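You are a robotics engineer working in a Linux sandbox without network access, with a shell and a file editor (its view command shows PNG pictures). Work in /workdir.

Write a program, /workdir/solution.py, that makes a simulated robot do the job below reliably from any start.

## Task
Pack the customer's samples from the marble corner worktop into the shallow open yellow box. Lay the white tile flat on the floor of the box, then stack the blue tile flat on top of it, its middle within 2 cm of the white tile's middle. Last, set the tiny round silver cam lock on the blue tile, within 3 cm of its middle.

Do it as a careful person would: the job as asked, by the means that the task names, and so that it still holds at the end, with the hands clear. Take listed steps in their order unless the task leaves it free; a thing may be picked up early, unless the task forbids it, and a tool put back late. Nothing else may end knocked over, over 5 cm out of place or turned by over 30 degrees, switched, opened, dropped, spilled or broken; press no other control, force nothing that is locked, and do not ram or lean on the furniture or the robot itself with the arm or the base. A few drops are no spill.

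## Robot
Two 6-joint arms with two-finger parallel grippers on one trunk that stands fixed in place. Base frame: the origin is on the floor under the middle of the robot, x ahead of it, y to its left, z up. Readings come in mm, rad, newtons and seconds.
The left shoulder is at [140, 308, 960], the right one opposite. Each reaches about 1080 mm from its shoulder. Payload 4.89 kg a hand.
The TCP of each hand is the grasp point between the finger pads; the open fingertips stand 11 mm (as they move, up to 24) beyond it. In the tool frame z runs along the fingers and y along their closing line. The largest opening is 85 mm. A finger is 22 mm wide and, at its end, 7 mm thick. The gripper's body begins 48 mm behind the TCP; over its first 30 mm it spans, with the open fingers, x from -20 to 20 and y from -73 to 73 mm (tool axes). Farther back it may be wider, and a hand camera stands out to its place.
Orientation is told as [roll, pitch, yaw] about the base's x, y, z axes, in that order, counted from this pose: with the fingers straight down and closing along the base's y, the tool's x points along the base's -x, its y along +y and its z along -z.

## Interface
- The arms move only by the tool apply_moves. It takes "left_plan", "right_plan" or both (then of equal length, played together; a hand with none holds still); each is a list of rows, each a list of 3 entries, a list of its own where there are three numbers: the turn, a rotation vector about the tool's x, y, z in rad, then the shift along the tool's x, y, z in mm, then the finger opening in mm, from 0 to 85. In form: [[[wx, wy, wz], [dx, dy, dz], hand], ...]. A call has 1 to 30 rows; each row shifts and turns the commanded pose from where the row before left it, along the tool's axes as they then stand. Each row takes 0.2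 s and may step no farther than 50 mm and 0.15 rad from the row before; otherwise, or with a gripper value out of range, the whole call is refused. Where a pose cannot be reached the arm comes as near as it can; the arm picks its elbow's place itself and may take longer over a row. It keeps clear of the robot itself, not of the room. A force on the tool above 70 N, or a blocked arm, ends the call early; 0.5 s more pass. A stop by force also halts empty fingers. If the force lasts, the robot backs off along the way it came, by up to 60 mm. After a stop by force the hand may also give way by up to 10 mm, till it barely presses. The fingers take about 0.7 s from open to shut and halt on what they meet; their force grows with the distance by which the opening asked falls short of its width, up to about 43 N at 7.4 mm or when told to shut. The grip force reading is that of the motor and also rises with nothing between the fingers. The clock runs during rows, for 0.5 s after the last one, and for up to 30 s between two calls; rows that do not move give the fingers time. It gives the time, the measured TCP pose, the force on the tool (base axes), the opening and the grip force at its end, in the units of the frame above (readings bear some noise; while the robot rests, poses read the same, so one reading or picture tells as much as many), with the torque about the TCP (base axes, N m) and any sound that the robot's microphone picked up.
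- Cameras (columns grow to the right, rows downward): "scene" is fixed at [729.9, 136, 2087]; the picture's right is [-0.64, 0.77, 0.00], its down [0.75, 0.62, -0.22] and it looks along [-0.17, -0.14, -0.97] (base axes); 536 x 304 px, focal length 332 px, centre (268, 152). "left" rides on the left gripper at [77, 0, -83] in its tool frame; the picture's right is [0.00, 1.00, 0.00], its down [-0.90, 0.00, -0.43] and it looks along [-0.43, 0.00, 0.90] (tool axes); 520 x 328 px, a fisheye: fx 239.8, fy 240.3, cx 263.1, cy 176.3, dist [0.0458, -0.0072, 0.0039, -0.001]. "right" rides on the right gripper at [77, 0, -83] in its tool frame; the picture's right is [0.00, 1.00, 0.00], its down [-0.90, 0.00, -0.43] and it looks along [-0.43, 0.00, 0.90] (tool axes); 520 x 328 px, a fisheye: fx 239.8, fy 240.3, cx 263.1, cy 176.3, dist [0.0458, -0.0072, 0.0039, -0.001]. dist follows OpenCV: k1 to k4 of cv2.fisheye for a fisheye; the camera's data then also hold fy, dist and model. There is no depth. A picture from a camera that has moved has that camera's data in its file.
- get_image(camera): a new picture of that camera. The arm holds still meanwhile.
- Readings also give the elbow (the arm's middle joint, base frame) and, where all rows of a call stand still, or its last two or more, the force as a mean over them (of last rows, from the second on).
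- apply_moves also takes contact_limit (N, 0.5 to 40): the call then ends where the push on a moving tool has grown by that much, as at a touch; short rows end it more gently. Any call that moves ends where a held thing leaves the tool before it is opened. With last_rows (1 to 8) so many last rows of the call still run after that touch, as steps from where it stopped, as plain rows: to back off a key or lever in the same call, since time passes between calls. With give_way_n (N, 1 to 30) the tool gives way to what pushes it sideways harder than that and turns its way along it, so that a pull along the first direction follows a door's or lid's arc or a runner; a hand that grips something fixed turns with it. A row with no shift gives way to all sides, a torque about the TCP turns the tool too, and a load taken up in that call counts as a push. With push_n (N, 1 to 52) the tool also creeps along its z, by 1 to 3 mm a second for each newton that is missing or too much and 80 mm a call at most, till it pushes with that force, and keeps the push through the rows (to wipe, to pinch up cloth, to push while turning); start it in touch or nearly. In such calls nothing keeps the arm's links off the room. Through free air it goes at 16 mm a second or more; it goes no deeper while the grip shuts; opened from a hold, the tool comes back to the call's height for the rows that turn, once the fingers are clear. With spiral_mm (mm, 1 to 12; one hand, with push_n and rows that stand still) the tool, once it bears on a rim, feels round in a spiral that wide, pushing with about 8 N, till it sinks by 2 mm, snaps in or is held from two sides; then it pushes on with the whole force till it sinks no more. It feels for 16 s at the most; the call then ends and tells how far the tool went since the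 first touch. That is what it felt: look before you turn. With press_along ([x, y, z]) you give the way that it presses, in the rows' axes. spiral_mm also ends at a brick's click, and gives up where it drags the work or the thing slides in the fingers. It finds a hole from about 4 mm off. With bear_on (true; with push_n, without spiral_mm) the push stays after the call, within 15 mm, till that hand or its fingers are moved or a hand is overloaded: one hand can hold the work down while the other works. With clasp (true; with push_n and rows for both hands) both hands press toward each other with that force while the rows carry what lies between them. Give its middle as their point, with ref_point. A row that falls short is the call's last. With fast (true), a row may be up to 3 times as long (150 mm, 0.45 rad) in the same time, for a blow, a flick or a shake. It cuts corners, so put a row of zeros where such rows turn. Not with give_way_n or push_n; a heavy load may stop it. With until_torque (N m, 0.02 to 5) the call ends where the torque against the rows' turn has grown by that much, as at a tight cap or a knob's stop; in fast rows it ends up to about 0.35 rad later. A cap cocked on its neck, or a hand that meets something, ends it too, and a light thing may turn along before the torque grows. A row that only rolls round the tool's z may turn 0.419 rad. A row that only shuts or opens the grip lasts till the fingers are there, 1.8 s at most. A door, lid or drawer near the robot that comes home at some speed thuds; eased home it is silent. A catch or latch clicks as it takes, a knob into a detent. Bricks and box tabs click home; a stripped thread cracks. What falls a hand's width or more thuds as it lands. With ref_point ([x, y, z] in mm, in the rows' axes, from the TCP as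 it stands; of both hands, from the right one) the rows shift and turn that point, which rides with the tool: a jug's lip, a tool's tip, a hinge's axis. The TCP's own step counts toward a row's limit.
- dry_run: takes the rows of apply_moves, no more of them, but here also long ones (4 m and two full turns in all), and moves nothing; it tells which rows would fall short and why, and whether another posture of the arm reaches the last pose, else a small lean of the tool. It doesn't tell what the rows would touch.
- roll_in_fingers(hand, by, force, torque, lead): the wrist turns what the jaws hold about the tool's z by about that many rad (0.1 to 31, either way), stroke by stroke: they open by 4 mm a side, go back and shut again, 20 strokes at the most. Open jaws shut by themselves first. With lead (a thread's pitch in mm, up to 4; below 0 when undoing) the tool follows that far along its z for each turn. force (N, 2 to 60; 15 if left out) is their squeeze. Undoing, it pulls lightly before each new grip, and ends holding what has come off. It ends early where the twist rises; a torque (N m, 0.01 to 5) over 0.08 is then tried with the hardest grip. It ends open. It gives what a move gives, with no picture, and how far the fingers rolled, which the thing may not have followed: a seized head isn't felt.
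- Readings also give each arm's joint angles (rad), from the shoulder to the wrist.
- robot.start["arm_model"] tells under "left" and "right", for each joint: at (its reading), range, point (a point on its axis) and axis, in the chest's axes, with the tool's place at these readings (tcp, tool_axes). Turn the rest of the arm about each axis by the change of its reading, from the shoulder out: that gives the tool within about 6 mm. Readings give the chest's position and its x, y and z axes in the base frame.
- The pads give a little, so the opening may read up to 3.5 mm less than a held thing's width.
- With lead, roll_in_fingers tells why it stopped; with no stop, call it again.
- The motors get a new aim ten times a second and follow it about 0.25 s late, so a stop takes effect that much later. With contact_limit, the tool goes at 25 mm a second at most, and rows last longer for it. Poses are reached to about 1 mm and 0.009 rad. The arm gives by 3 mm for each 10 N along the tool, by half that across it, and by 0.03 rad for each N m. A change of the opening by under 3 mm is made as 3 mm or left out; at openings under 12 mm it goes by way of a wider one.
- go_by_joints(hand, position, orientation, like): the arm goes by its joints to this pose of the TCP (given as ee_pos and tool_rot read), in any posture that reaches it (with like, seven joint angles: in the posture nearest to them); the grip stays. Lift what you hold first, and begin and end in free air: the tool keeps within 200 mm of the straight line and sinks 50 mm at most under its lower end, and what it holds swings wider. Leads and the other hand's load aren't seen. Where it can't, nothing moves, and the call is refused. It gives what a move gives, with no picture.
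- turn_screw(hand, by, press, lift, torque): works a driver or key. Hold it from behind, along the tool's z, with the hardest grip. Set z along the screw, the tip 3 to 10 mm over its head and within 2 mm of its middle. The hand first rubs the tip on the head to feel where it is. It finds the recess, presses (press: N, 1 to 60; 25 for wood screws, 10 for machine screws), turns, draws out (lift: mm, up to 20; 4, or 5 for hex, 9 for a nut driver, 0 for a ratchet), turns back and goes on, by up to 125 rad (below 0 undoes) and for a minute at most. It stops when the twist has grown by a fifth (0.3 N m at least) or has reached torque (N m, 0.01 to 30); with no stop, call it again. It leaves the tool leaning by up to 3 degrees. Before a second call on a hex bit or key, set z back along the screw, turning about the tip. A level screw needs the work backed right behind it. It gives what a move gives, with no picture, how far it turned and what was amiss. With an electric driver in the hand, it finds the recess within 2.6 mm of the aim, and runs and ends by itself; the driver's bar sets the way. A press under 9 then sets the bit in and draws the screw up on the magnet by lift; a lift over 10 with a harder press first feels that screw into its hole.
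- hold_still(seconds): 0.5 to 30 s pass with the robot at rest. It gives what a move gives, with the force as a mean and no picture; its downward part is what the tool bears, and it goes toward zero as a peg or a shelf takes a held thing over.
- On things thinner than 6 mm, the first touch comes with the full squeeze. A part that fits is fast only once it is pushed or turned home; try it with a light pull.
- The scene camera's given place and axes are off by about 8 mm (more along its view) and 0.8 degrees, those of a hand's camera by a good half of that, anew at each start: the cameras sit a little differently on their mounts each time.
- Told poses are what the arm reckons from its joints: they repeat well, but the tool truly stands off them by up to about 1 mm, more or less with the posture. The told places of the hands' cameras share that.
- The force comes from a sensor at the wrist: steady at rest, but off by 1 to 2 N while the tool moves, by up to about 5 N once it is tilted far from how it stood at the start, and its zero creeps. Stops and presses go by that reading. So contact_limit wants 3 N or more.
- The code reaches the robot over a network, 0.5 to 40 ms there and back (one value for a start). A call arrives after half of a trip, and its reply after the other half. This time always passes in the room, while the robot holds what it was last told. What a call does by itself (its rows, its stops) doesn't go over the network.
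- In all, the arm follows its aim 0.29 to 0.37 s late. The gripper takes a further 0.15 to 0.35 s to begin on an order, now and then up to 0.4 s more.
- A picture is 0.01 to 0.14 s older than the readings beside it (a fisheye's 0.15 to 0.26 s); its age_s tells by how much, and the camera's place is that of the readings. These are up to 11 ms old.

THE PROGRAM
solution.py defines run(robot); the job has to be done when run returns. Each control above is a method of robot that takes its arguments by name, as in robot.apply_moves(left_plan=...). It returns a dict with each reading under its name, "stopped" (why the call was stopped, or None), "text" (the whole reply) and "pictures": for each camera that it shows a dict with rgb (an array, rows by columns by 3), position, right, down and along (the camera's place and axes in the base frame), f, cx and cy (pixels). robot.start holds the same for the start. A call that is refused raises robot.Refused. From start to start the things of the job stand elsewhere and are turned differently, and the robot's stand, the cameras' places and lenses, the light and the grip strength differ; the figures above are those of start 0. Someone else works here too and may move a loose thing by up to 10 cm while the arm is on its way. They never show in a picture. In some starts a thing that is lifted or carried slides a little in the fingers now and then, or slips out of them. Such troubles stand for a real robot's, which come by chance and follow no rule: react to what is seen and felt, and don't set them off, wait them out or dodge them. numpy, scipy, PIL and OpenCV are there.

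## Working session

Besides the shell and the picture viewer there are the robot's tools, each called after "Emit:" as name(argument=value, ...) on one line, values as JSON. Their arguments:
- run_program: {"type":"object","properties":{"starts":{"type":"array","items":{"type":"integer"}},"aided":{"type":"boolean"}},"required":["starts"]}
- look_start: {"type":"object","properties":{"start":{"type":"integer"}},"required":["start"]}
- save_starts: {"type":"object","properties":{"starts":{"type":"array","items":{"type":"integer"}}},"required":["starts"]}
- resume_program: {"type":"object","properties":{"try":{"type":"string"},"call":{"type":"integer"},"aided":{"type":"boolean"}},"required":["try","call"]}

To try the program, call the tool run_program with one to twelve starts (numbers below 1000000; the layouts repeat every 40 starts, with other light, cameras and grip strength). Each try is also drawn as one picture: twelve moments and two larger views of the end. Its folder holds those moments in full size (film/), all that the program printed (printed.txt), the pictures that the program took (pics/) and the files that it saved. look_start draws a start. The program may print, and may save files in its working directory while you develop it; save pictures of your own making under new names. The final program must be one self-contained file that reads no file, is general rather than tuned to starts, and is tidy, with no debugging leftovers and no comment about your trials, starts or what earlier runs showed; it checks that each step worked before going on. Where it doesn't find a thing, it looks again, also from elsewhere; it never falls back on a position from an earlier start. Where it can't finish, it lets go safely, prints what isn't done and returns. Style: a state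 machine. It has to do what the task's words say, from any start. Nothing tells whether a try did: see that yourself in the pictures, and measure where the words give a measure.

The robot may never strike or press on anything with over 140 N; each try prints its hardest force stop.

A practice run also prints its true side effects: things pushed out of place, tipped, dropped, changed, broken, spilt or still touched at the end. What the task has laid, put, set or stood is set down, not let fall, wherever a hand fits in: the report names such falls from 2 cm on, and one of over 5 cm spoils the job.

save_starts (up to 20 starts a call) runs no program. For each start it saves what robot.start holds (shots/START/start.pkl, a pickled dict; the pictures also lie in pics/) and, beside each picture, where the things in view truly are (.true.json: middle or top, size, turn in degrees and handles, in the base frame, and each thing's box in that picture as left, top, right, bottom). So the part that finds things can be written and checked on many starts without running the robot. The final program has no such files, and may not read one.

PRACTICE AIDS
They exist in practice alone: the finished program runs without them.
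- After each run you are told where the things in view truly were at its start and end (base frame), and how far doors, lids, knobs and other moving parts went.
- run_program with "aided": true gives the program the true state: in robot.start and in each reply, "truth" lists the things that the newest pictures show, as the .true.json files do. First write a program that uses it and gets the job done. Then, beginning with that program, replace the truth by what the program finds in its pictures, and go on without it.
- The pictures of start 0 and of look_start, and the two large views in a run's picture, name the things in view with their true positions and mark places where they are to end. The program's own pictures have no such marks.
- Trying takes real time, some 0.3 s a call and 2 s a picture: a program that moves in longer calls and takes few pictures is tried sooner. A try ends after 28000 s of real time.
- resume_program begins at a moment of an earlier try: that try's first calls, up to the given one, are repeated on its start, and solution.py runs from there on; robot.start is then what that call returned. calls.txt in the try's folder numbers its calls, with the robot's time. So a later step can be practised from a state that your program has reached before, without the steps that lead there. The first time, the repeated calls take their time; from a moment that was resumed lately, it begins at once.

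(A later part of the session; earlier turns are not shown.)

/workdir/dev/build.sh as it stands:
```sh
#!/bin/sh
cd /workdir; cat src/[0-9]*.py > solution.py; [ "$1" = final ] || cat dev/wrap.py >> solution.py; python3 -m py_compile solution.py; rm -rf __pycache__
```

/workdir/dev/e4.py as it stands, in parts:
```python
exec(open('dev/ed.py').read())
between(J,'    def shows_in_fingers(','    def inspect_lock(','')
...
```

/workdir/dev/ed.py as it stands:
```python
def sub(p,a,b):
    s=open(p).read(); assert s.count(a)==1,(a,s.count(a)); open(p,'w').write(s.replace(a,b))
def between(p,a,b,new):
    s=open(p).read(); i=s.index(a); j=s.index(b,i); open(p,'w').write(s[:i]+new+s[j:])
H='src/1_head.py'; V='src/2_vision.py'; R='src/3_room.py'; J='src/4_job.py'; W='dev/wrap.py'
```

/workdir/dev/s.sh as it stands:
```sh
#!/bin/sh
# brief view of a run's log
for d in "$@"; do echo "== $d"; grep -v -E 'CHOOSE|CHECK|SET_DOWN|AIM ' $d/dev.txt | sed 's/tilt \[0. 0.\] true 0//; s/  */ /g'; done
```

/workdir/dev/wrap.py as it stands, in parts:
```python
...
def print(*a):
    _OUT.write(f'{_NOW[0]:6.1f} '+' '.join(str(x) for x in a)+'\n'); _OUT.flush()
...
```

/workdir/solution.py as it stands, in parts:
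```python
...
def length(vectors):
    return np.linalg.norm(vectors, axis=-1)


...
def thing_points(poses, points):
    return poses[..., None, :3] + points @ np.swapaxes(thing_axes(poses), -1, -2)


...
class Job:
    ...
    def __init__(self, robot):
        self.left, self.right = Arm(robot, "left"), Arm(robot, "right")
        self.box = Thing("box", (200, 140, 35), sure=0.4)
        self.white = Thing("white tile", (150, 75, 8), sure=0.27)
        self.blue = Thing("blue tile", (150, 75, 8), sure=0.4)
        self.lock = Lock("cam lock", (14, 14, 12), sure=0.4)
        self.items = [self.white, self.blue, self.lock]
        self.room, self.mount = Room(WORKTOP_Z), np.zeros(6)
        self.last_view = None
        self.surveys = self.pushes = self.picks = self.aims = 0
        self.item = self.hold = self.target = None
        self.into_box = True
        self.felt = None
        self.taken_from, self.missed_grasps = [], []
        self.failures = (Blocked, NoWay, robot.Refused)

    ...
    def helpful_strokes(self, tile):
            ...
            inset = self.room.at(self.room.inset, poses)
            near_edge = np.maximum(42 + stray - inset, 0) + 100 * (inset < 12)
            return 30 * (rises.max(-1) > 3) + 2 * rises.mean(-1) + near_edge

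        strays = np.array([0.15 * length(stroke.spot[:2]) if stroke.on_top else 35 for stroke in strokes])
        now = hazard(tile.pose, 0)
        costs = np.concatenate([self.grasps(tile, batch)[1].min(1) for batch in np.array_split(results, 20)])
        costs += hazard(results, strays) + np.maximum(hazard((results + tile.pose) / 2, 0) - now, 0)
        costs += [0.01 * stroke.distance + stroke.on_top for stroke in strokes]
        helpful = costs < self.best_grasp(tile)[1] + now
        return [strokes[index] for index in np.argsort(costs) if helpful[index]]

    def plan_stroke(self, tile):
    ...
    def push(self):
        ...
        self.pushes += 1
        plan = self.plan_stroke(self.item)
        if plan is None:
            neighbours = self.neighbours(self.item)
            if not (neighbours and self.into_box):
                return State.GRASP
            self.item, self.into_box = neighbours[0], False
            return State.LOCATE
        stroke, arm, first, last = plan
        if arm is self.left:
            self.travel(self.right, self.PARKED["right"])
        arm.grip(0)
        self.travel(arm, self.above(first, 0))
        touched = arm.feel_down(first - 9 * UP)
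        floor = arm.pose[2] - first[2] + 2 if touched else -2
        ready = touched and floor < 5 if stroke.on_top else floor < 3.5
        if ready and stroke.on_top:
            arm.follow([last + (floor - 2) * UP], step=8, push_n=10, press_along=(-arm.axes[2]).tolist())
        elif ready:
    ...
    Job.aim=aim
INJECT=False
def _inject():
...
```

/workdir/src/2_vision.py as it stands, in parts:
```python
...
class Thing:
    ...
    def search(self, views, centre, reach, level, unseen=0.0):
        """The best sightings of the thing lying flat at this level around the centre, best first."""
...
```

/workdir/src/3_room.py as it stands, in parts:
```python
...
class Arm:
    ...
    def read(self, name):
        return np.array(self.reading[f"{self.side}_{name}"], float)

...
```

Emit:
run_program(starts=[29,103,108,105,140,179,102,109], aided=true)

```text
start 29: the program ran to its end; ended at 190 s after 127 calls; force stops 0; side effects: none; picture: runs/048_start29/film.png
truly, at the start (base frame, mm): wall tile middle [951.0, 21.0, 934.0], turned 134.0 degrees; kit tray top [568.0, -393.0, 934.0], turned -98.0 degrees; wall tile middle [720.0, -167.0, 934.0], turned -90.0 degrees; cam lock middle [661.0, -237.0, 936.0], turned -61.0 degrees; kit tray middle [568.0, -393.0, 947.0], turned -98.0 degrees; left base top drawer middle [548.0, -343.0, 787.0], slid to 0.0 (shut 0.0, open 380.0)
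truly, at the end (base frame, mm): wall tile middle [569.0, -395.0, 938.0], turned 172.0 degrees; kit tray top [568.0, -393.0, 934.0], turned -98.0 degrees; wall tile middle [569.0, -395.0, 946.0], turned -8.0 degrees; cam lock middle [570.0, -394.0, 956.0], turned -67.0 degrees; kit tray middle [568.0, -393.0, 947.0], turned -98.0 degrees; left base top drawer middle [548.0, -343.0, 787.0], slid to 0.0 (shut 0.0, open 380.0); faucet carton middle [992.0, -433.0, 1005.0], turned 171.0 degrees
truly, parts that move: left base top drawer slides from 0 (shut) to 380 (open) mm: 0 at the start, 0 to 0 on the way, 0 at the end
A finger came down on the blue tile or on something b / Both tiles and the cam lock are packed. | cpu 23 MB 325 pushes 0 surveys 1 end 412.0

start 103: the program ran to its end; ended at 218 s after 130 calls; force stops 0; side effects: none; picture: runs/048_start103/film.png
truly, at the start (base frame, mm): wall tile middle [1029.0, 3.0, 934.0], turned 74.0 degrees; kit tray top [453.0, -306.0, 934.0], turned 63.0 degrees; wall tile middle [843.0, -45.0, 934.0], turned -90.0 degrees; cam lock middle [657.0, -398.0, 936.0], turned 153.0 degrees; kit tray middle [453.0, -306.0, 947.0], turned 63.0 degrees
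truly, at the end (base frame, mm): kit tray top [453.0, -306.0, 934.0], turned 63.0 degrees; wall tile middle [454.0, -307.0, 946.0], turned -28.0 degrees; cam lock middle [455.0, -307.0, 956.0], turned 154.0 degrees; kit tray middle [453.0, -306.0, 947.0], turned 63.0 degrees; left base top drawer middle [498.0, -343.0, 787.0], slid to 0.0 (shut 0.0, open 380.0)
truly, parts that move: left base top drawer slides from 0 (shut) to 380 (open) mm: 0 at the start, 0 to 0 on the way, 0 at the end; left base middle drawer slides from 0 (shut) to 380 (open) mm: 0 at the start, 0 to 0 on the way, 0 at the end
Both tiles and the cam lock are packed. | cpu 26 MB 336 pushes 1 surveys 1 end 344.0

start 108: the program ran to its end; ended at 326 s after 189 calls; force stops 0; side effects: none; picture: runs/048_start108/film.png
truly, at the start (base frame, mm): wall tile middle [1044.0, 87.0, 934.0], turned 98.0 degrees; kit tray top [475.0, -316.0, 934.0], turned -107.0 degrees; wall tile middle [836.0, -109.0, 934.0], turned -90.0 degrees; cam lock middle [647.0, -295.0, 936.0], turned -37.0 degrees; kit tray middle [475.0, -316.0, 947.0], turned -107.0 degrees; left base top drawer middle [498.0, -343.0, 787.0], slid to 0.0 (shut 0.0, open 380.0)
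truly, at the end (base frame, mm): kit tray top [475.0, -316.0, 934.0], turned -108.0 degrees; wall tile middle [474.0, -313.0, 946.0], turned -17.0 degrees; cam lock middle [474.0, -313.0, 956.0], turned -36.0 degrees; kit tray middle [475.0, -316.0, 947.0], turned -108.0 degrees; left base top drawer middle [498.0, -343.0, 787.0], slid to 0.0 (shut 0.0, open 380.0)
truly, parts that move: left base top drawer slides from 0 (shut) to 380 (open) mm: 0 at the start, 0 to 0 on the way, 0 at the end; left base middle drawer slides from 0 (shut) to 380 (open) mm: 0 at the start, 0 to 0 on the way, 0 at the end
   SHORT left [901.9  23.  969.5   2.3   0.6] [-2.1 - / The white tile slipped out of the fingers. / The white tile slipped out of the fingers. / The blue tile slipped out of the fingers. / Both tiles and the cam lock are packed. | cpu 35 MB 328 pushes 1 surveys 1 end 360.0

start 105: the program ran to its end; ended at 393 s after 207 calls; force stops 0; side effects: none; picture: runs/048_start105/film.png
truly, at the start (base frame, mm): wall tile middle [904.0, 233.0, 934.0], turned -173.0 degrees; kit tray top [640.0, -233.0, 934.0], turned -21.0 degrees; wall tile middle [906.0, -79.0, 934.0], turned -90.0 degrees; cam lock middle [720.0, -428.0, 936.0], turned -37.0 degrees; kit tray middle [640.0, -233.0, 947.0], turned -21.0 degrees; left base top drawer middle [648.0, -343.0, 787.0], slid to 0.0 (shut 0.0, open 380.0)
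truly, at the end (base frame, mm): wall tile middle [643.0, -233.0, 938.0], turned -111.0 degrees; kit tray top [640.0, -233.0, 934.0], turned -21.0 degrees; wall tile middle [645.0, -233.0, 946.0], turned -111.0 degrees; cam lock middle [646.0, -232.0, 956.0], turned -39.0 degrees; kit tray middle [640.0, -233.0, 947.0], turned -21.0 degrees; left base top drawer middle [648.0, -343.0, 787.0], slid to 0.0 (shut 0.0, open 380.0)
truly, parts that move: left base top drawer slides from 0 (shut) to 380 (open) mm: 0 at the start, 0 to 0 on the way, 0 at the end; left base middle drawer slides from 0 (shut) to 380 (open) mm: 0 at the start, 0 to 0 on the way, 0 at the end
   SHORT left [883.7 184.6 975.4   2.5   0. ] [-0.5 - /    SHORT left [907.3 186.1 975.4   2.5   0. ] [ 0.6 - /    SHORT left [909.6 185.8 975.2   2.5   0. ] [ 0.1 - /    SHORT left [908.6 184.9 975.6   2.5   0. ] [-0.3 - /    SHORT left [912.3  20.6 969.6   2.4   0.4] [ 0.2 - /    SHORT left [ 430.  510. 1035.    0.    0.] [-2.1   / Both tiles and the cam lock are packed. | cpu 40 MB 326 pushes 5 surveys 1 end 512.0

start 140: the program ran to its end; ended at 169 s after 105 calls; force stops 0; side effects: none; picture: runs/048_start140/film.png
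truly, at the start (base frame, mm): wall tile middle [842.0, 257.0, 934.0], turned 163.0 degrees; kit tray top [551.0, -406.0, 934.0], turned -31.0 degrees; wall tile middle [834.0, -153.0, 934.0], turned -90.0 degrees; cam lock middle [727.0, -381.0, 936.0], turned -160.0 degrees; kit tray middle [551.0, -406.0, 947.0], turned -31.0 degrees
truly, at the end (base frame, mm): wall tile middle [549.0, -407.0, 938.0], turned -121.0 degrees; kit tray top [551.0, -406.0, 934.0], turned -31.0 degrees; wall tile middle [551.0, -408.0, 946.0], turned -121.0 degrees; cam lock middle [552.0, -409.0, 956.0], turned 177.0 degrees; kit tray middle [551.0, -406.0, 947.0], turned -31.0 degrees; left base top drawer middle [598.0, -343.0, 787.0], slid to 0.0 (shut 0.0, open 380.0)
truly, parts that move: left base top drawer slides from 0 (shut) to 380 (open) mm: 0 at the start, 0 to 0 on the way, 0 at the end; right sink cupboard door turns from 0 (shut) to 100 (open) degrees: 0 at the start, 0 to 0 on the way, 0 at the end
Both tiles and the cam lock are packed. | cpu 21 MB 323 pushes 0 surveys 1 end 462.0

start 179: the program ran to its end; ended at 239 s after 140 calls; force stops 0; side effects: none; picture: runs/048_start179/film.png
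truly, at the start (base frame, mm): wall tile middle [1034.0, 38.0, 934.0], turned 175.0 degrees; kit tray top [708.0, -257.0, 934.0], turned -153.0 degrees; wall tile middle [861.0, -15.0, 934.0], turned -90.0 degrees; cam lock middle [768.0, -422.0, 936.0], turned 84.0 degrees; kit tray middle [708.0, -257.0, 947.0], turned -153.0 degrees; left base top drawer middle [598.0, -343.0, 787.0], slid to 0.0 (shut 0.0, open 380.0)
truly, at the end (base frame, mm): wall tile middle [709.0, -258.0, 938.0], turned 117.0 degrees; kit tray top [708.0, -257.0, 934.0], turned -153.0 degrees; wall tile middle [709.0, -256.0, 946.0], turned -64.0 degrees; cam lock middle [708.0, -255.0, 956.0], turned 85.0 degrees; kit tray middle [708.0, -257.0, 947.0], turned -153.0 degrees; left base top drawer middle [598.0, -343.0, 787.0], slid to 0.0 (shut 0.0, open 380.0); faucet carton middle [1075.0, -390.0, 1005.0], turned 171.0 degrees; hinge plate middle [795.0, -448.0, 1412.0], turned -176.0 degrees; hinge plate middle [797.0, -515.0, 1412.0], turned -180.0 degrees; electrical box middle [871.0, -478.0, 1438.0], turned 177.0 degrees
truly, parts that move: left base top drawer slides from 0 (shut) to 380 (open) mm: 0 at the start, 0 to 0 on the way, 0 at the end
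   SHORT right [976.  -72.1 967.6  -2.5   0.8] [-0.3  / Both tiles and the cam lock are packed. | cpu 27 MB 327 pushes 2 surveys 1 end 462.0

start 102: the program ran to its end; ended at 326 s after 179 calls; force stops 0; side effects: none; picture: runs/048_start102/film.png
truly, at the start (base frame, mm): wall tile middle [1015.0, 12.0, 934.0], turned -129.0 degrees; kit tray top [530.0, -446.0, 934.0], turned -96.0 degrees; wall tile middle [762.0, -29.0, 934.0], turned -90.0 degrees; cam lock middle [811.0, -270.0, 936.0], turned 180.0 degrees; kit tray middle [530.0, -446.0, 947.0], turned -96.0 degrees
truly, at the end (base frame, mm): wall tile middle [528.0, -449.0, 938.0], turned 174.0 degrees; kit tray top [530.0, -447.0, 934.0], turned -96.0 degrees; wall tile middle [526.0, -445.0, 946.0], turned -6.0 degrees; cam lock middle [527.0, -445.0, 956.0], turned 174.0 degrees; kit tray middle [530.0, -447.0, 947.0], turned -96.0 degrees; left base top drawer middle [498.0, -343.0, 787.0], slid to 0.0 (shut 0.0, open 380.0); hinge plate middle [695.0, -448.0, 1412.0], turned -176.0 degrees
truly, parts that move: left base top drawer slides from 0 (shut) to 380 (open) mm: 0 at the start, 0 to 0 on the way, 0 at the end
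The blue tile slipped out of the fingers. / The blue tile slipped out of the fingers. / Both tiles and the cam lock are packed. | cpu 38 MB 335 pushes 1 surveys 1 end 358.0

start 109: the program ran to its end; ended at 206 s after 122 calls; force stops 0; side effects: none; picture: runs/048_start109/film.png
truly, at the start (base frame, mm): wall tile middle [951.0, 21.0, 934.0], turned 134.0 degrees; kit tray top [568.0, -393.0, 934.0], turned -98.0 degrees; wall tile middle [720.0, -167.0, 934.0], turned -90.0 degrees; cam lock middle [661.0, -237.0, 936.0], turned -61.0 degrees; kit tray middle [568.0, -393.0, 947.0], turned -98.0 degrees; left base top drawer middle [548.0, -343.0, 787.0], slid to 0.0 (shut 0.0, open 380.0)
truly, at the end (base frame, mm): wall tile middle [570.0, -392.0, 938.0], turned 172.0 degrees; kit tray top [568.0, -393.0, 934.0], turned -98.0 degrees; wall tile middle [570.0, -390.0, 946.0], turned -9.0 degrees; cam lock middle [571.0, -389.0, 956.0], turned -67.0 degrees; kit tray middle [568.0, -393.0, 947.0], turned -98.0 degrees; left base top drawer middle [548.0, -343.0, 787.0], slid to 0.0 (shut 0.0, open 380.0); faucet carton middle [992.0, -433.0, 1005.0], turned 171.0 degrees; hinge plate middle [745.0, -448.0, 1412.0], turned -176.0 degrees
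truly, parts that move: left base top drawer slides from 0 (shut) to 380 (open) mm: 0 at the start, 0 to 0 on the way, 0 at the end
   SHORT right [906.2 -37.2 969.1   3.1   0.8] [-1.4  / Both tiles and the cam lock are packed. | cpu 24 MB 335 pushes 1 surveys 1 end 412.0
```

```bash
cd /workdir; dev/s.sh runs/048_start105 | cut -c1-190 | grep -v -E "find box|find blue|find cam" | head -70; grep -h "fingers v" runs/048*/dev.txt | cut -c1-110; dev/s.sh runs/048_start29 | cut -c1-170 | sed -n '16,40p'
```

```text
== runs/048_start105
 0.0 PREPARE 
 4.1 SURVEY 
 40.0 find white tile v10 n11 0.31 [902.7 235.1 931.2] err [-2.2 -1. 1.2] 0.8 
 40.0 LOCATE WHITE 
 62.1 find white tile v11 n1 0.51 [903.7 233.7 931.2] err [-0.7 -0.2 1.2] -0.0 
 62.1 PUSH WHITE 
 62.1 push left [0. 0.] -113.0 (55, True) tilt 0.0 cost now 44.4 expect [882.7 182.8 97. ]
 71.0 key left_mean force [-0.63, 0.1, 0.08] [412.6, -421.5, 1047.1] [0. 0.2 0.1]
 71.0 key right_mean force [-0.9, -0.35, -0.02] [412.6, -421.5, 1047.1] [0. 0.2 0.1]
 78.0 feel True F 1.1 5.4 above end; pose [903.9 234.3 961.3] [142.6 0. ]
 80.8 SHORT left [883.7 184.6 975.4 2.5 0. ] [-0.5 -2.7 -6.2 0. 0. ]
 89.9 truth white [904.0, 233.0, 934.0] -> [890.0, 199.0, 934.0] -172.0 tilt 0
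 97.4 find white tile v13 n1 0.69 [890.3 200.5 931.2] err [-1.4 0.5 1.2] 0.2 
 99.9 find white tile v14 n2 0.67 [890.4 200.4 931.2] err [-1.4 0.6 1.2] 0.2 
 99.9 LOCATE WHITE 
 103.0 find white tile v15 n1 0.63 [890. 201.3 931.2] err [-2.3 0.3 1.2] -0.6 
 103.0 PUSH WHITE 
 103.0 push left [ 65. -27.] -90.0 (85, True) tilt 0.0 cost now 41.5 expect [883.4 118.4 91.8]
 117.8 feel True F 0.7 5.5 above end; pose [908.8 269.7 961.4] [144.8 0. ]
 121.5 SHORT left [907.3 186.1 975.4 2.5 0. ] [ 0.6 -2.2 -5.5 0. 0. ]
 139.8 find white tile v17 n1 0.34 [890.9 200.3 931.2] err [-1.3 0.1 1.2] 0.9 
 142.8 find white tile v18 n2 0.58 [891.1 200.4 931.2] err [-1.4 0.3 1.2] 0.6 
 148.9 LOCATE WHITE 
 154.8 find white tile v20 n1 0.59 [891.2 201.2 931.2] err [-2.1 0.4 1.2] 0.4 
 154.8 PUSH WHITE 
 154.8 push left [ 65. -27.] -90.0 (85, True) tilt 0.0 cost now 41.6 expect [884.6 118.2 91.7]
 168.8 feel True F 0.2 5.7 above end; pose [909.8 269.9 961.6] [144.6 -0.1]
 172.6 SHORT left [909.6 185.8 975.2 2.5 0. ] [ 0.1 -3. -4.8 0. -0. ]
 189.0 find white tile v22 n1 0.35 [890.9 199.9 931.2] err [-0.9 -0. 1.2] 1.5 
 191.9 find white tile v23 n2 0.51 [891.2 200.7 931.2] err [-1.6 0.4 1.2] 0.8 
 198.1 LOCATE WHITE 
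 204.1 find white tile v25 n1 0.64 [890.7 200.2 931.2] err [-1.3 -0.1 1.2] 0.2 
 204.1 PUSH WHITE 
 204.1 push left [ 65. -27.] -90.0 (85, True) tilt 0.0 cost now 41.5 expect [884. 117.4 91.5]
 218.9 feel True F 2.5 5.7 above end; pose [909.4 269.1 961.6] [144.8 -0.2]
 222.6 SHORT left [908.6 184.9 975.6 2.5 0. ] [-0.3 -1.7 -5.6 0. -0. ]
 232.0 truth white [891.0, 199.0, 934.0] -> [891.0, 147.0, 934.0] -173.0 tilt 0
 239.1 find white tile v27 n1 0.43 [889.7 148. 931.2] err [-1.1 -1.1 1.2] 1.6 
 242.5 find white tile v28 n2 0.56 [890.7 148.7 931.2] err [-1.7 -0.1 1.2] 0.5 
 248.3 LOCATE WHITE 
 255.3 find white tile v30 n1 0.63 [890.8 148.2 931.2] err [-1.2 -0.1 1.2] -0.1 
 255.3 PUSH WHITE 
 255.3 push left [-45. -15.] -90.0 (85, True) tilt 20.0 cost now 38.8 expect [895.2 65.1 91.1]
 268.8 feel True F 1.1 5.4 above end; pose [912.8 103.9 963.6] [134.9 20.1]
 272.4 SHORT left [912.3 20.6 969.6 2.4 0.4] [ 0.2 -2.7 -5.7 -0. -0. ]
 277.7 SHORT left [ 430. 510. 1035. 0. 0.] [-2.1 0. -4.3 0. -0. ]
 281.7 truth white [891.0, 147.0, 934.0] -> [893.0, 66.0, 934.0] -177.0 tilt 0
 288.8 find white tile v32 n1 0.48 [893.8 66.9 931.2] err [-0.9 0.8 1.2] 0.6 
 294.1 LOCATE WHITE 
 299.6 find white tile v34 n1 0.43 [893.3 69.7 931.2] err [-3.7 0.5 1.2] 0.7 
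 299.6 GRASP WHITE 
 304.3 feel True F 0.5 2.5 above end; pose [897.5 16.9 945.2] [-86.5 35.1]
 307.4 fingers v35 True err [-2.7 -1.5 0.4] -0.0 
 307.4 CARRY WHITE 
 320.3 feel True F -0.1 5.8 above end; pose [ 689.6 -251. 952.2] [-21.2 35.3]
 327.4 truth white [642.0, -233.0, 984.0] -> [643.0, -233.0, 938.0] -111.0 tilt 0
 327.4 find white tile v37 n1 0.51 [ 645.7 -232.6 935.2] err [2.3 1.4 1.2] 0.1 
 327.4 LOCATE BLUE 
 331.9 GRASP BLUE 
 336.3 feel True F 0.8 2.5 above end; pose [903.5 -77.4 942.6] [ 0.2 -10.2]
 339.4 fingers v39 True err [0.6 1.3 0.4] 0.2 
 339.4 CARRY BLUE 
 350.8 feel True F -1.9 6.5 above end; pose [ 644.3 -231.8 959.2] [-20.7 -9.7]
 358.0 truth blue [645.0, -234.0, 981.0] -> [645.0, -233.0, 946.0] -111.0 tilt 0
 358.0 LOCATE CAM 
 365.1 inspect v43 True 0.88 0.41 up True 180.0 err [1.9 0.3 1.2] 0.0 
 365.1 GRASP CAM 
 370.2 feel True F -0.5 2.7 above end; pose [ 721.4 -426.3 952.9] [0.4 0. ]
 372.5 CARRY CAM 
 137.3    fingers v18 True err [-3.1 -0.2  0.2] -0.6 tilt [0. 0.] true 0
 174.4    fingers v22 True err [-2.8  0.4  0.3] -0.3 tilt [0. 0.] true 0
 223.0    fingers v27 True err [-1.  -0.4  0.1] 0.3 tilt [15.5  0. ] true 16
 261.4    fingers v33 True err [-1.8  0.3 -1.7] 0.4 tilt [13.7  0. ] true 16
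 118.0    fingers v16 True err [1.3 0.6 1.7] 0.1 tilt [0. 0.] true 0
 153.4    fingers v20 True err [0.5 0.  0.2] 0.1 tilt [0. 0.] true 0
 307.4    fingers v35 True err [-2.7 -1.5  0.4] -0.0 tilt [0. 0.] true 0
 339.4    fingers v39 True err [0.6 1.3 0.4] 0.2 tilt [0. 0.] true 0
 126.7    fingers v16 True err [ 1.2 -0.6  0.4] 0.8 tilt [0. 0.] true 0
 169.5    fingers v21 True err [-1.6 -0.  -3.2] -0.6 tilt [13.  0.] true 15
 203.3    fingers v26 True err [-2.1 -0.7 -1.7] 0.4 tilt [13.4  0. ] true 14
 233.6    fingers v30 True err [-0.3 -0.4  0.7] 0.1 tilt [0. 0.] true 0
 270.8    fingers v35 True err [ 0.1 -0.7  0.6] -0.6 tilt [0. 0.] true 0
 109.7    fingers v16 True err [1.4 0.6 2. ] 0.2 tilt [0. 0.] true 0
 152.8    fingers v20 True err [-0.1 -0.1 -0.2] 0.1 tilt [0. 0.] true 0
  75.2    fingers v12 True err [1.  0.2 0.1] -0.3 tilt [0. 0.] true 0
 112.5    fingers v16 True err [-0.8  0.2  0.4] -0.1 tilt [0. 0.] true 0
 153.4    fingers v20 True err [ 0.6 -0.4  0. ] 0.2 tilt [0. 0.] true 0
 186.4    fingers v24 True err [-0.1  0.9  0.2] 0.4 tilt [0. 0.] true 0
  63.3    fingers v12 True err [-2.  -1.5  1. ] -0.2 tilt [0. 0.] true 0
 129.0    fingers v22 True err [0.2 1.6 0.9] -0.4 tilt [0. 0.] true 0
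 77.8 feel True F 0.2 5.9 above end; pose [ 568. -399.1 953. ] [ 82. -25.4]
 89.7 truth white [571.0, -395.0, 981.0] -> [569.0, -395.0, 938.0] 172.0 tilt 0
 89.7 find box v14 n1 0.76 [ 568.8 -392.2 931.7] err [-0.9 0.7 2.2] -0.2 
 89.7 find white tile v14 n1 0.54 [ 569.6 -391.1 935.7] err [-4. 0.1 1.7] 0.0 
 89.7 LOCATE BLUE 
 96.7 find blue tile v15 n1 0.85 [ 719.8 -165.3 931.7] err [-0.2 1.7 1.7] 0.2 
 96.7 GRASP BLUE 
 100.7 feel True F 1.1 9.9 above end; pose [ 719.8 -165.5 948.7] [0.1 0. ]
 100.7 A finger came down on the blue tile or on something beside it.
 104.6 truth blue [720.0, -167.0, 934.0] -> [771.0, -198.0, 934.0] -89.0 tilt 0
 104.6 find box v16 n1 0.62 [ 568.6 -390.8 931.7] err [-2.3 0.3 2.2] -0.1 
 104.6 find white tile v16 n1 0.63 [ 569.4 -393.1 935.7] err [-1.9 0.1 1.7] -0.4 
 108.3 find blue tile v17 n1 0.70 [ 772.7 -196.3 931.7] err [1.7 1.7 1.7] 0.5 
 110.9 find blue tile v18 n2 0.85 [ 771.2 -196.5 931.7] err [0.3 1.5 1.7] 0.5 
 114.5 find cam lock v19 n1 0.72 [ 661.4 -234.7 931.7] err [1.5 1.8 1.7] 0.0 
 118.4 inspect v20 True 0.95 0.46 up True 180.0 err [2.6 1.2 1.7] 0.0 
 118.4 LOCATE BLUE 
 121.6 find blue tile v21 n1 0.85 [ 771.2 -196.7 931.7] err [0.2 1.3 1.7] 0.5 
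 121.6 GRASP BLUE 
 126.0 feel True F 1.4 2.5 above end; pose [ 771. -196.9 941.3] [1.6 0.1]
 129.0 fingers v22 True err [0.2 1.6 0.9] -0.4 
 129.0 CARRY BLUE 
 141.0 feel True F -1.8 6.3 above end; pose [ 570.2 -392.9 957.6] [81.9 0. ]
 152.9 truth blue [569.0, -394.0, 981.0] -> [569.0, -395.0, 946.0] -8.0 tilt 0
 152.9 find box v24 n1 0.76 [ 569.1 -391.8 931.7] err [-1.3 0.9 2.2] -0.3 
```

View /workdir/runs/048_start105/film.png

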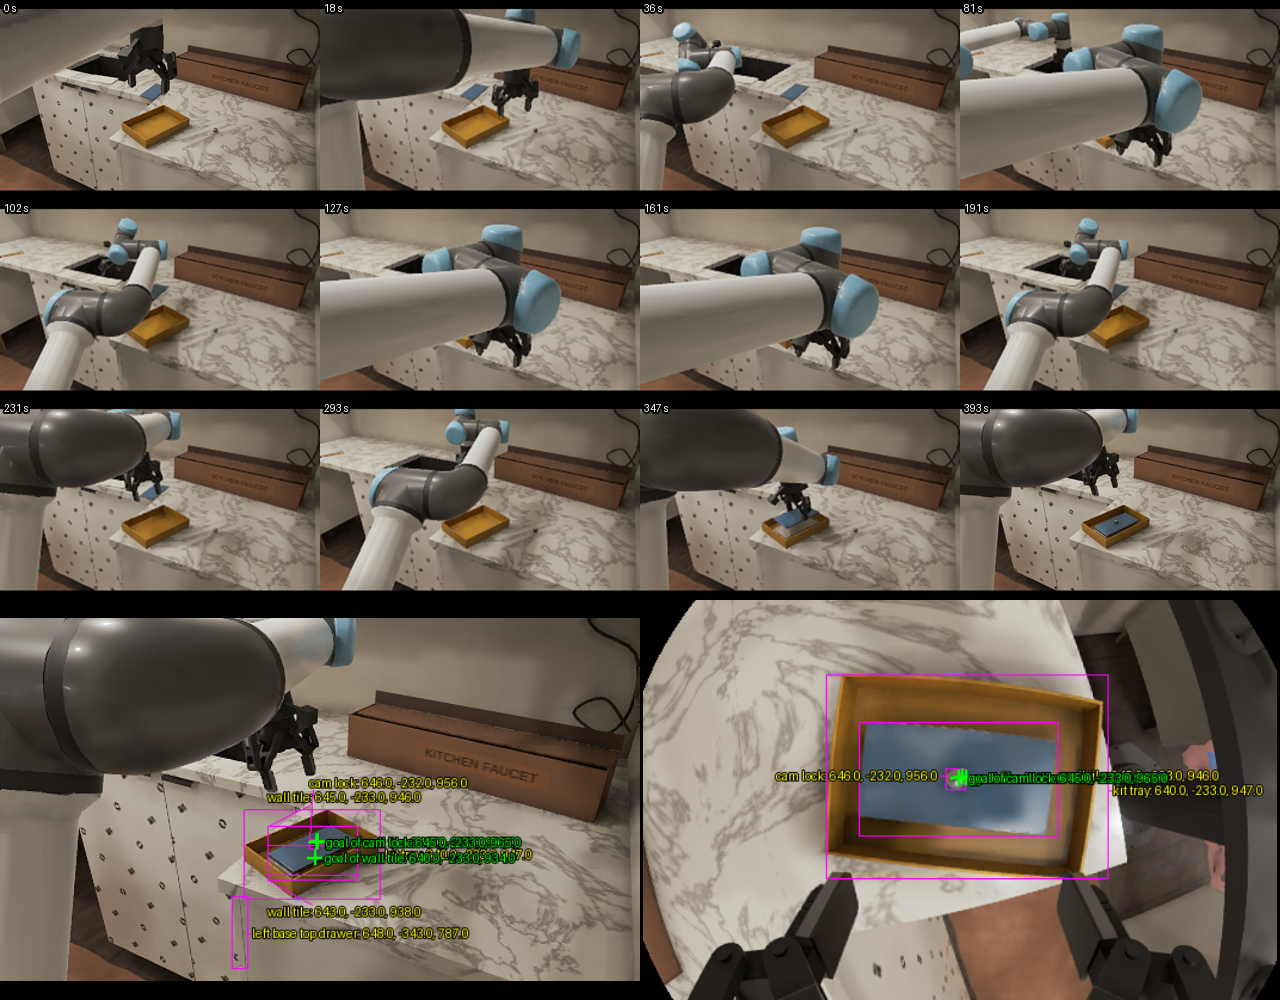

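```bash
cd /workdir; python3 - <<'E'
import glob,re,numpy as np
for f in sorted(glob.glob('runs/0[34]*/dev.txt')):
    L=open(f).read().splitlines()
    for i,l in enumerate(L):
        m=re.search(r'push (\w+) \[(.*?)\] (\S+) \((\d+), True\) tilt (\S+)',l)
        if not m: continue
        name='white' if 'WHITE' in [x for x in L[:i] if 'PUSH' in x][-1] else 'blue'
        P=lambda x: np.array(re.search(r'\[(.*?)\]',x).group(1).split(),float)[:2]
        try:
            a=P([x for x in L[:i] if 'find '+name in x][-1]); b=P([x for x in L[i:] if 'find '+name in x][0])
        except Exception: continue
        feel=[x for x in L[i:i+6] if 'feel' in x]
        print(f[5:-8],name,m.groups(),a,'moved',np.linalg.norm(b-a).round(),feel[0][10:35] if feel else '')
E
```

```text
032_start139 white ('right', '-45.  15.', '153.0', '85', '47.0') [1032.5   37.6] moved 81.0 feel True F -0.8 3.8 abov
033_start19 white ('right', '-45. -15.', '-140.0', '55', '47.0') [1031.2   37.7] moved 54.0 feel True F 3.1 4.6 above
034_start139 white ('right', '-45. -15.', '-140.0', '55', '47.0') [1031.5   35.8] moved 78.0 feel False F -0.7 -0.5 ab
034_start139 white ('left', '65. 27.', '178.0', '85', '52.0') [1106.8    9.7] moved 69.0 feel True F 1.2 4.5 above
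034_start139 white ('right', '-65.  27.', '148.0', '85', '47.0') [1039.2   20. ] moved 77.0 feel True F 0.0 3.4 above
034_start139 white ('left', ' 65. -27.', '-96.0', '85', '55.0') [1006.    15.5] moved 78.0 feel True F 1.1 4.3 above
034_start59 white ('right', '-45. -15.', '-141.0', '55', '47.0') [1034.1   36.3] moved 49.0 feel True F -1.1 5.0 abov
034_start99 white ('right', '-45. -15.', '-141.0', '55', '47.0') [1032.4   37.5] moved 93.0 feel False F 0.1 -0.3 abo
041_start27 white ('left', '-65. -27.', '-86.0', '85', '20.0') [838.  138.2] moved 81.0 feel True F 0.4 5.5 above
041_start27 white ('left', ' 45. -15.', '-88.0', '85', '0.0') [846.2  58.7] moved 81.0 feel True F 1.7 5.6 above
041_start29 white ('right', '-45. -15.', '179.0', '85', '35.0') [983.5 -41.7] moved 79.0 feel True F 1.4 5.9 above
045_start25 white ('left', ' 45. -15.', '-90.0', '85', '0.0') [892.2 291.5] moved 82.0 feel True F 2.4 5.6 above
045_start27 white ('left', '-65. -27.', '-90.0', '85', '20.0') [838.1 138.4] moved 81.0 feel True F 1.2 5.6 above
045_start65 white ('left', '-45.  15.', '-113.0', '55', '0.0') [904.  233.3] moved 36.0 feel True F 1.5 6.1 above
045_start65 white ('left', ' 65. -27.', '-90.0', '85', '0.0') [890.2 199.6] moved 70.0 feel True F 1.0 6.1 above
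046_start68 white ('left', '-65. -27.', '-157.0', '85', '35.0') [1044.   87.] moved 82.0 feel True F 1.9 5.0 above
048_start105 white ('left', '0. 0.', '-113.0', '55', '0.0') [903.7 233.7] moved 36.0 feel True F 1.1 5.4 above
048_start105 white ('left', ' 65. -27.', '-90.0', '85', '0.0') [890.  201.3] moved 1.0 feel True F 0.7 5.5 above
048_start105 white ('left', ' 65. -27.', '-90.0', '85', '0.0') [891.2 201.2] moved 1.0 feel True F 0.2 5.7 above
048_start105 white ('left', ' 65. -27.', '-90.0', '85', '0.0') [890.7 200.2] moved 52.0 feel True F 2.5 5.7 above
048_start105 white ('left', '-45. -15.', '-90.0', '85', '20.0') [890.8 148.2] moved 81.0 feel True F 1.1 5.4 above
048_start108 white ('left', '-65. -27.', '-157.0', '85', '35.0') [1042.3   87.1] moved 80.0 feel True F 1.0 6.6 above
048_start109 white ('right', '-45. -15.', '157.0', '85', '47.0') [1015.5  -27.2] moved 78.0 feel True F -1.6 4.0 abov
048_start179 white ('right', '-45. -15.', '-135.0', '85', '47.0') [1032.9   38.6] moved 79.0 feel True F 2.1 5.6 above
```

```bash
cd /workdir; awk '$2>100 && $2<125' runs/048_start105/calls.txt
```

```text
57 102.0 s apply_moves
58 103.0 s hold_still
59 103.0 s get_image
60 109.9 s apply_moves
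61 110.7 s apply_moves
62 115.8 s apply_moves
63 117.8 s apply_moves
64 120.7 s apply_moves
65 121.5 s apply_moves
```

```bash
cd /workdir; python3 - <<'E'
exec(open('dev/ed.py').read())
sub(J,'''        costs += [0.01 * stroke.distance + stroke.on_top for stroke in strokes]
''','''        costs += [0.01 * stroke.distance + stroke.on_top for stroke in strokes]
        spots = thing_points(tile.pose, np.array([stroke.spot for stroke in strokes]))
        costs += sum(length(spots - tried) < 6 for tried in self.pushed_at)
''')
sub(J,'''        self.taken_from, self.missed_grasps = [], []
''','''        self.taken_from, self.pushed_at, self.missed_grasps = [], [], []
''')
sub(J,'''        stroke, arm, first, last = plan
''','''        stroke, arm, first, last = plan
        self.pushed_at.append(thing_points(self.item.pose, stroke.spot[None])[0])
''')
E
dev/build.sh; sed -i 's/^INJECT=False/INJECT=True/' solution.py; grep -n "^INJECT" solution.py
```

```text
1572:INJECT=True
```

Emit:
run_program(starts=[145,143,141,144,146,240,241,242], aided=true)

```text
start 145: the program ran to its end; ended at 559 s after 293 calls; force stops 0; side effects: none; picture: runs/049_start145/film.png
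truly, at the start (base frame, mm): wall tile middle [904.0, 233.0, 934.0], turned -173.0 degrees; kit tray top [640.0, -233.0, 934.0], turned -21.0 degrees; wall tile middle [906.0, -79.0, 934.0], turned -90.0 degrees; cam lock middle [720.0, -428.0, 936.0], turned -37.0 degrees; kit tray middle [640.0, -233.0, 947.0], turned -21.0 degrees; left base top drawer middle [648.0, -343.0, 787.0], slid to 0.0 (shut 0.0, open 380.0)
truly, at the end (base frame, mm): wall tile middle [639.0, -232.0, 938.0], turned -111.0 degrees; kit tray top [640.0, -233.0, 934.0], turned -21.0 degrees; wall tile middle [642.0, -232.0, 946.0], turned -111.0 degrees; cam lock middle [642.0, -232.0, 956.0], turned -33.0 degrees; kit tray middle [640.0, -233.0, 947.0], turned -21.0 degrees; left base top drawer middle [648.0, -343.0, 787.0], slid to 0.0 (shut 0.0, open 380.0)
truly, parts that move: left base top drawer slides from 0 (shut) to 380 (open) mm: 0 at the start, 0 to 0 on the way, 0 at the end
   SHORT left [883.7 185.2 975.7   2.5   0. ] [-1.3 - /    SHORT left [908.3 183.1 975.6   2.5   0. ] [ 0.5 - /    SHORT left [907.6 183.6 975.7   2.5   0. ] [ 0.1 - /    SHORT left [911.  181.4 977.7   2.5   0.3] [ 0.4 - /    SHORT left [902.2 160.7 975.6   2.5   0. ] [ 0.1 - /    SHORT left [906.2 159.2 977.8   2.5   0.3] [ 0.2 - /    SHORT left [906.  106.7 977.9   2.4   0.4] [-0.1 - / The fingers didn't get a proper hold of the white til / The fingers didn't get a proper hold of the blue tile / Both tiles and the cam lock are packed. | cpu 52 MB 322 pushes 7 surveys 1 end 510.0

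start 143: the program ran to its end; ended at 178 s after 97 calls; force stops 0; side effects: none; picture: runs/049_start143/film.png
truly, at the start (base frame, mm): wall tile middle [1029.0, 3.0, 934.0], turned 74.0 degrees; kit tray top [453.0, -306.0, 934.0], turned 63.0 degrees; wall tile middle [843.0, -45.0, 934.0], turned -90.0 degrees; cam lock middle [657.0, -398.0, 936.0], turned 153.0 degrees; kit tray middle [453.0, -306.0, 947.0], turned 63.0 degrees
truly, at the end (base frame, mm): wall tile middle [1022.0, -25.0, 934.0], turned 93.0 degrees; kit tray top [453.0, -306.0, 934.0], turned 63.0 degrees; wall tile middle [843.0, -45.0, 934.0], turned -90.0 degrees; cam lock middle [657.0, -398.0, 936.0], turned 153.0 degrees; kit tray middle [453.0, -306.0, 947.0], turned 63.0 degrees; left base top drawer middle [498.0, -343.0, 787.0], slid to 0.0 (shut 0.0, open 380.0)
truly, parts that move: left base top drawer slides from 0 (shut) to 380 (open) mm: 0 at the start, 0 to 0 on the way, 0 at the end
The white tile wasn't found. /    SHORT left [988.5  75.1 975.6   2.3   0.6] [-3.1 - / Not packed as asked: white tile, blue tile, cam lock. | cpu 23 MB 336 pushes 1 surveys 2 end 348.0

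start 141: the program ran to its end; ended at 223 s after 147 calls; force stops 0; side effects: none; picture: runs/049_start141/film.png
truly, at the start (base frame, mm): wall tile middle [766.0, 8.0, 934.0], turned 38.0 degrees; kit tray top [553.0, -367.0, 934.0], turned -82.0 degrees; wall tile middle [914.0, -154.0, 934.0], turned -90.0 degrees; cam lock middle [713.0, -388.0, 936.0], turned 32.0 degrees; kit tray middle [553.0, -367.0, 947.0], turned -82.0 degrees
truly, at the end (base frame, mm): wall tile middle [552.0, -370.0, 938.0], turned 8.0 degrees; kit tray top [553.0, -367.0, 934.0], turned -82.0 degrees; wall tile middle [551.0, -370.0, 946.0], turned -172.0 degrees; cam lock middle [551.0, -370.0, 956.0], turned 41.0 degrees; kit tray middle [553.0, -367.0, 947.0], turned -82.0 degrees; left base top drawer middle [498.0, -343.0, 787.0], slid to 0.0 (shut 0.0, open 380.0)
truly, parts that move: left base top drawer slides from 0 (shut) to 380 (open) mm: 0 at the start, 0 to 0 on the way, 0 at the end; right sink cupboard door turns from 0 (shut) to 100 (open) degrees: 0 at the start, 0 to 0 on the way, 0 at the end; left base middle drawer slides from 0 (shut) to 380 (open) mm: 0 at the start, 0 to 0 on the way, 0 at the end
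The fingers didn't get a proper hold of the white til / The fingers didn't get a proper hold of the blue tile / Both tiles and the cam lock are packed. | cpu 26 MB 327 pushes 0 surveys 1 end 362.0

start 144: the program ran to its end; ended at 308 s after 217 calls; force stops 0; side effects: none; picture: runs/049_start144/film.png
truly, at the start (base frame, mm): wall tile middle [888.0, 47.0, 934.0], turned 165.0 degrees; kit tray top [504.0, -344.0, 934.0], turned -115.0 degrees; wall tile middle [782.0, -168.0, 934.0], turned -90.0 degrees; cam lock middle [759.0, -467.0, 936.0], turned -127.0 degrees; kit tray middle [504.0, -344.0, 947.0], turned -115.0 degrees
truly, at the end (base frame, mm): wall tile middle [504.0, -344.0, 938.0], turned 155.0 degrees; kit tray top [503.0, -345.0, 934.0], turned -115.0 degrees; wall tile middle [503.0, -342.0, 946.0], turned -25.0 degrees; cam lock middle [503.0, -341.0, 956.0], turned -128.0 degrees; kit tray middle [503.0, -345.0, 947.0], turned -115.0 degrees; left base top drawer middle [548.0, -343.0, 787.0], slid to 0.0 (shut 0.0, open 380.0)
truly, parts that move: left base top drawer slides from 0 (shut) to 380 (open) mm: 0 at the start, 0 to 0 on the way, 0 at the end; left base middle drawer slides from 0 (shut) to 380 (open) mm: 0 at the start, 0 to 0 on the way, 0 at the end
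The fingers didn't get a proper hold of the white til / A finger came down on the white tile or on something  / The white tile slipped out of the fingers. / The fingers didn't get a proper hold of the blue tile / The cam lock slipped out of the fingers. / Both tiles and the cam lock are packed. | cpu 35 MB 324 pushes 0 surveys 1 end 378.0

start 146: the program ran to its end; ended at 287 s after 209 calls; force stops 1, the hardest at 70 N; side effects: none; picture: runs/049_start146/film.png
truly, at the start (base frame, mm): wall tile middle [876.0, 68.0, 934.0], turned 95.0 degrees; kit tray top [542.0, -219.0, 934.0], turned -13.0 degrees; wall tile middle [770.0, -190.0, 934.0], turned -90.0 degrees; kit tray middle [542.0, -219.0, 947.0], turned -13.0 degrees; left base top drawer middle [548.0, -343.0, 787.0], slid to 0.0 (shut 0.0, open 380.0)
truly, at the end (base frame, mm): wall tile middle [546.0, -215.0, 938.0], turned 76.0 degrees; kit tray top [542.0, -219.0, 934.0], turned -13.0 degrees; wall tile middle [547.0, -213.0, 946.0], turned -103.0 degrees; cam lock middle [548.0, -211.0, 956.0], turned -78.0 degrees; kit tray middle [542.0, -219.0, 947.0], turned -13.0 degrees; left base top drawer middle [548.0, -343.0, 787.0], slid to 0.0 (shut 0.0, open 380.0)
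truly, parts that move: left base top drawer slides from 0 (shut) to 380 (open) mm: 0 at the start, 0 to 0 on the way, 0 at the end; right sink cupboard door turns from 0 (shut) to 100 (open) degrees: 0 at the start, 0 to 0 on the way, 0 at the end
The fingers didn't get a proper hold of the white til / The white tile slipped out of the fingers. / The white tile slipped out of the fingers. / The fingers didn't get a proper hold of the white til / The white tile slipped out of the fingers. / The white tile slipped out of the fingers. / The fingers didn't get a proper hold of the blue tile / Both tiles and the cam lock are packed. | cpu 32 MB 329 pushes 0 surveys 1 end 414.0

start 240: the program ran to its end; ended at 206 s after 146 calls; force stops 0; side effects: none; picture: runs/049_start240/film.png
truly, at the start (base frame, mm): wall tile middle [895.0, 3.0, 934.0], turned 66.0 degrees; kit tray top [591.0, -308.0, 934.0], turned 62.0 degrees; wall tile middle [794.0, -235.0, 934.0], turned -90.0 degrees; cam lock middle [788.0, -474.0, 936.0], turned 30.0 degrees; kit tray middle [591.0, -308.0, 947.0], turned 62.0 degrees; left base top drawer middle [598.0, -343.0, 787.0], slid to 0.0 (shut 0.0, open 380.0)
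truly, at the end (base frame, mm): wall tile middle [592.0, -309.0, 938.0], turned -29.0 degrees; kit tray top [591.0, -308.0, 934.0], turned 62.0 degrees; wall tile middle [592.0, -311.0, 946.0], turned -30.0 degrees; cam lock middle [592.0, -312.0, 956.0], turned 30.0 degrees; kit tray middle [591.0, -308.0, 947.0], turned 62.0 degrees; left base top drawer middle [598.0, -343.0, 787.0], slid to 0.0 (shut 0.0, open 380.0); hinge plate middle [795.0, -448.0, 1412.0], turned -176.0 degrees; faucet carton middle [1042.0, -425.0, 1005.0], turned 171.0 degrees
truly, parts that move: left base top drawer slides from 0 (shut) to 380 (open) mm: 0 at the start, 0 to 0 on the way, 0 at the end; left base middle drawer slides from 0 (shut) to 380 (open) mm: 0 at the start, 0 to 0 on the way, 0 at the end
The fingers didn't get a proper hold of the white til / The fingers didn't get a proper hold of the blue tile / Both tiles and the cam lock are packed. | cpu 25 MB 324 pushes 0 surveys 1 end 464.0

start 241: the program ran to its end; ended at 226 s after 155 calls; force stops 0; side effects: none; picture: runs/049_start241/film.png
truly, at the start (base frame, mm): wall tile middle [820.0, 72.0, 934.0], turned -90.0 degrees; kit tray top [509.0, -397.0, 934.0], turned -141.0 degrees; wall tile middle [659.0, -152.0, 934.0], turned -90.0 degrees; cam lock middle [668.0, -296.0, 936.0], turned 169.0 degrees; kit tray middle [509.0, -397.0, 947.0], turned -141.0 degrees
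truly, at the end (base frame, mm): wall tile middle [509.0, -397.0, 938.0], turned -51.0 degrees; kit tray top [509.0, -397.0, 934.0], turned -141.0 degrees; wall tile middle [509.0, -394.0, 946.0], turned -51.0 degrees; cam lock middle [509.0, -394.0, 956.0], turned -169.0 degrees; kit tray middle [509.0, -397.0, 947.0], turned -141.0 degrees; left base top drawer middle [548.0, -343.0, 787.0], slid to 0.0 (shut 0.0, open 380.0); hinge plate middle [745.0, -448.0, 1412.0], turned -176.0 degrees
truly, parts that move: left base top drawer slides from 0 (shut) to 380 (open) mm: 0 at the start, 0 to 0 on the way, 0 at the end; right sink cupboard door turns from 0 (shut) to 100 (open) degrees: 0 at the start, 0 to 0 on the way, 0 at the end
The fingers didn't get a proper hold of the white til /    SHORT right [ 508.8 -396.6  994.3    0.7   -0. ] [ / The fingers didn't get a proper hold of the blue tile / Both tiles and the cam lock are packed. | cpu 27 MB 325 pushes 0 surveys 1 end 374.0

start 242: the program ran to its end; ended at 265 s after 178 calls; force stops 0; side effects: none; picture: runs/049_start242/film.png
truly, at the start (base frame, mm): wall tile middle [930.0, 65.0, 934.0], turned 130.0 degrees; kit tray top [665.0, -436.0, 934.0], turned 137.0 degrees; wall tile middle [1001.0, -116.0, 934.0], turned -90.0 degrees; cam lock middle [865.0, -260.0, 936.0], turned 135.0 degrees; kit tray middle [665.0, -436.0, 947.0], turned 137.0 degrees; left base top drawer middle [648.0, -343.0, 787.0], slid to 0.0 (shut 0.0, open 380.0)
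truly, at the end (base frame, mm): wall tile middle [664.0, -437.0, 938.0], turned 47.0 degrees; kit tray top [665.0, -436.0, 934.0], turned 137.0 degrees; wall tile middle [666.0, -439.0, 946.0], turned -133.0 degrees; cam lock middle [666.0, -441.0, 956.0], turned 124.0 degrees; kit tray middle [665.0, -436.0, 947.0], turned 137.0 degrees; left base top drawer middle [648.0, -343.0, 787.0], slid to 0.0 (shut 0.0, open 380.0)
truly, parts that move: left base top drawer slides from 0 (shut) to 380 (open) mm: 0 at the start, 0 to 0 on the way, 0 at the end
The fingers didn't get a proper hold of the white til / The fingers didn't get a proper hold of the blue tile / The cam lock slipped out of the fingers. / The cam lock slipped out of the fingers. / Both tiles and the cam lock are packed. | cpu 29 MB 328 pushes 0 surveys 1 end 512.0
```

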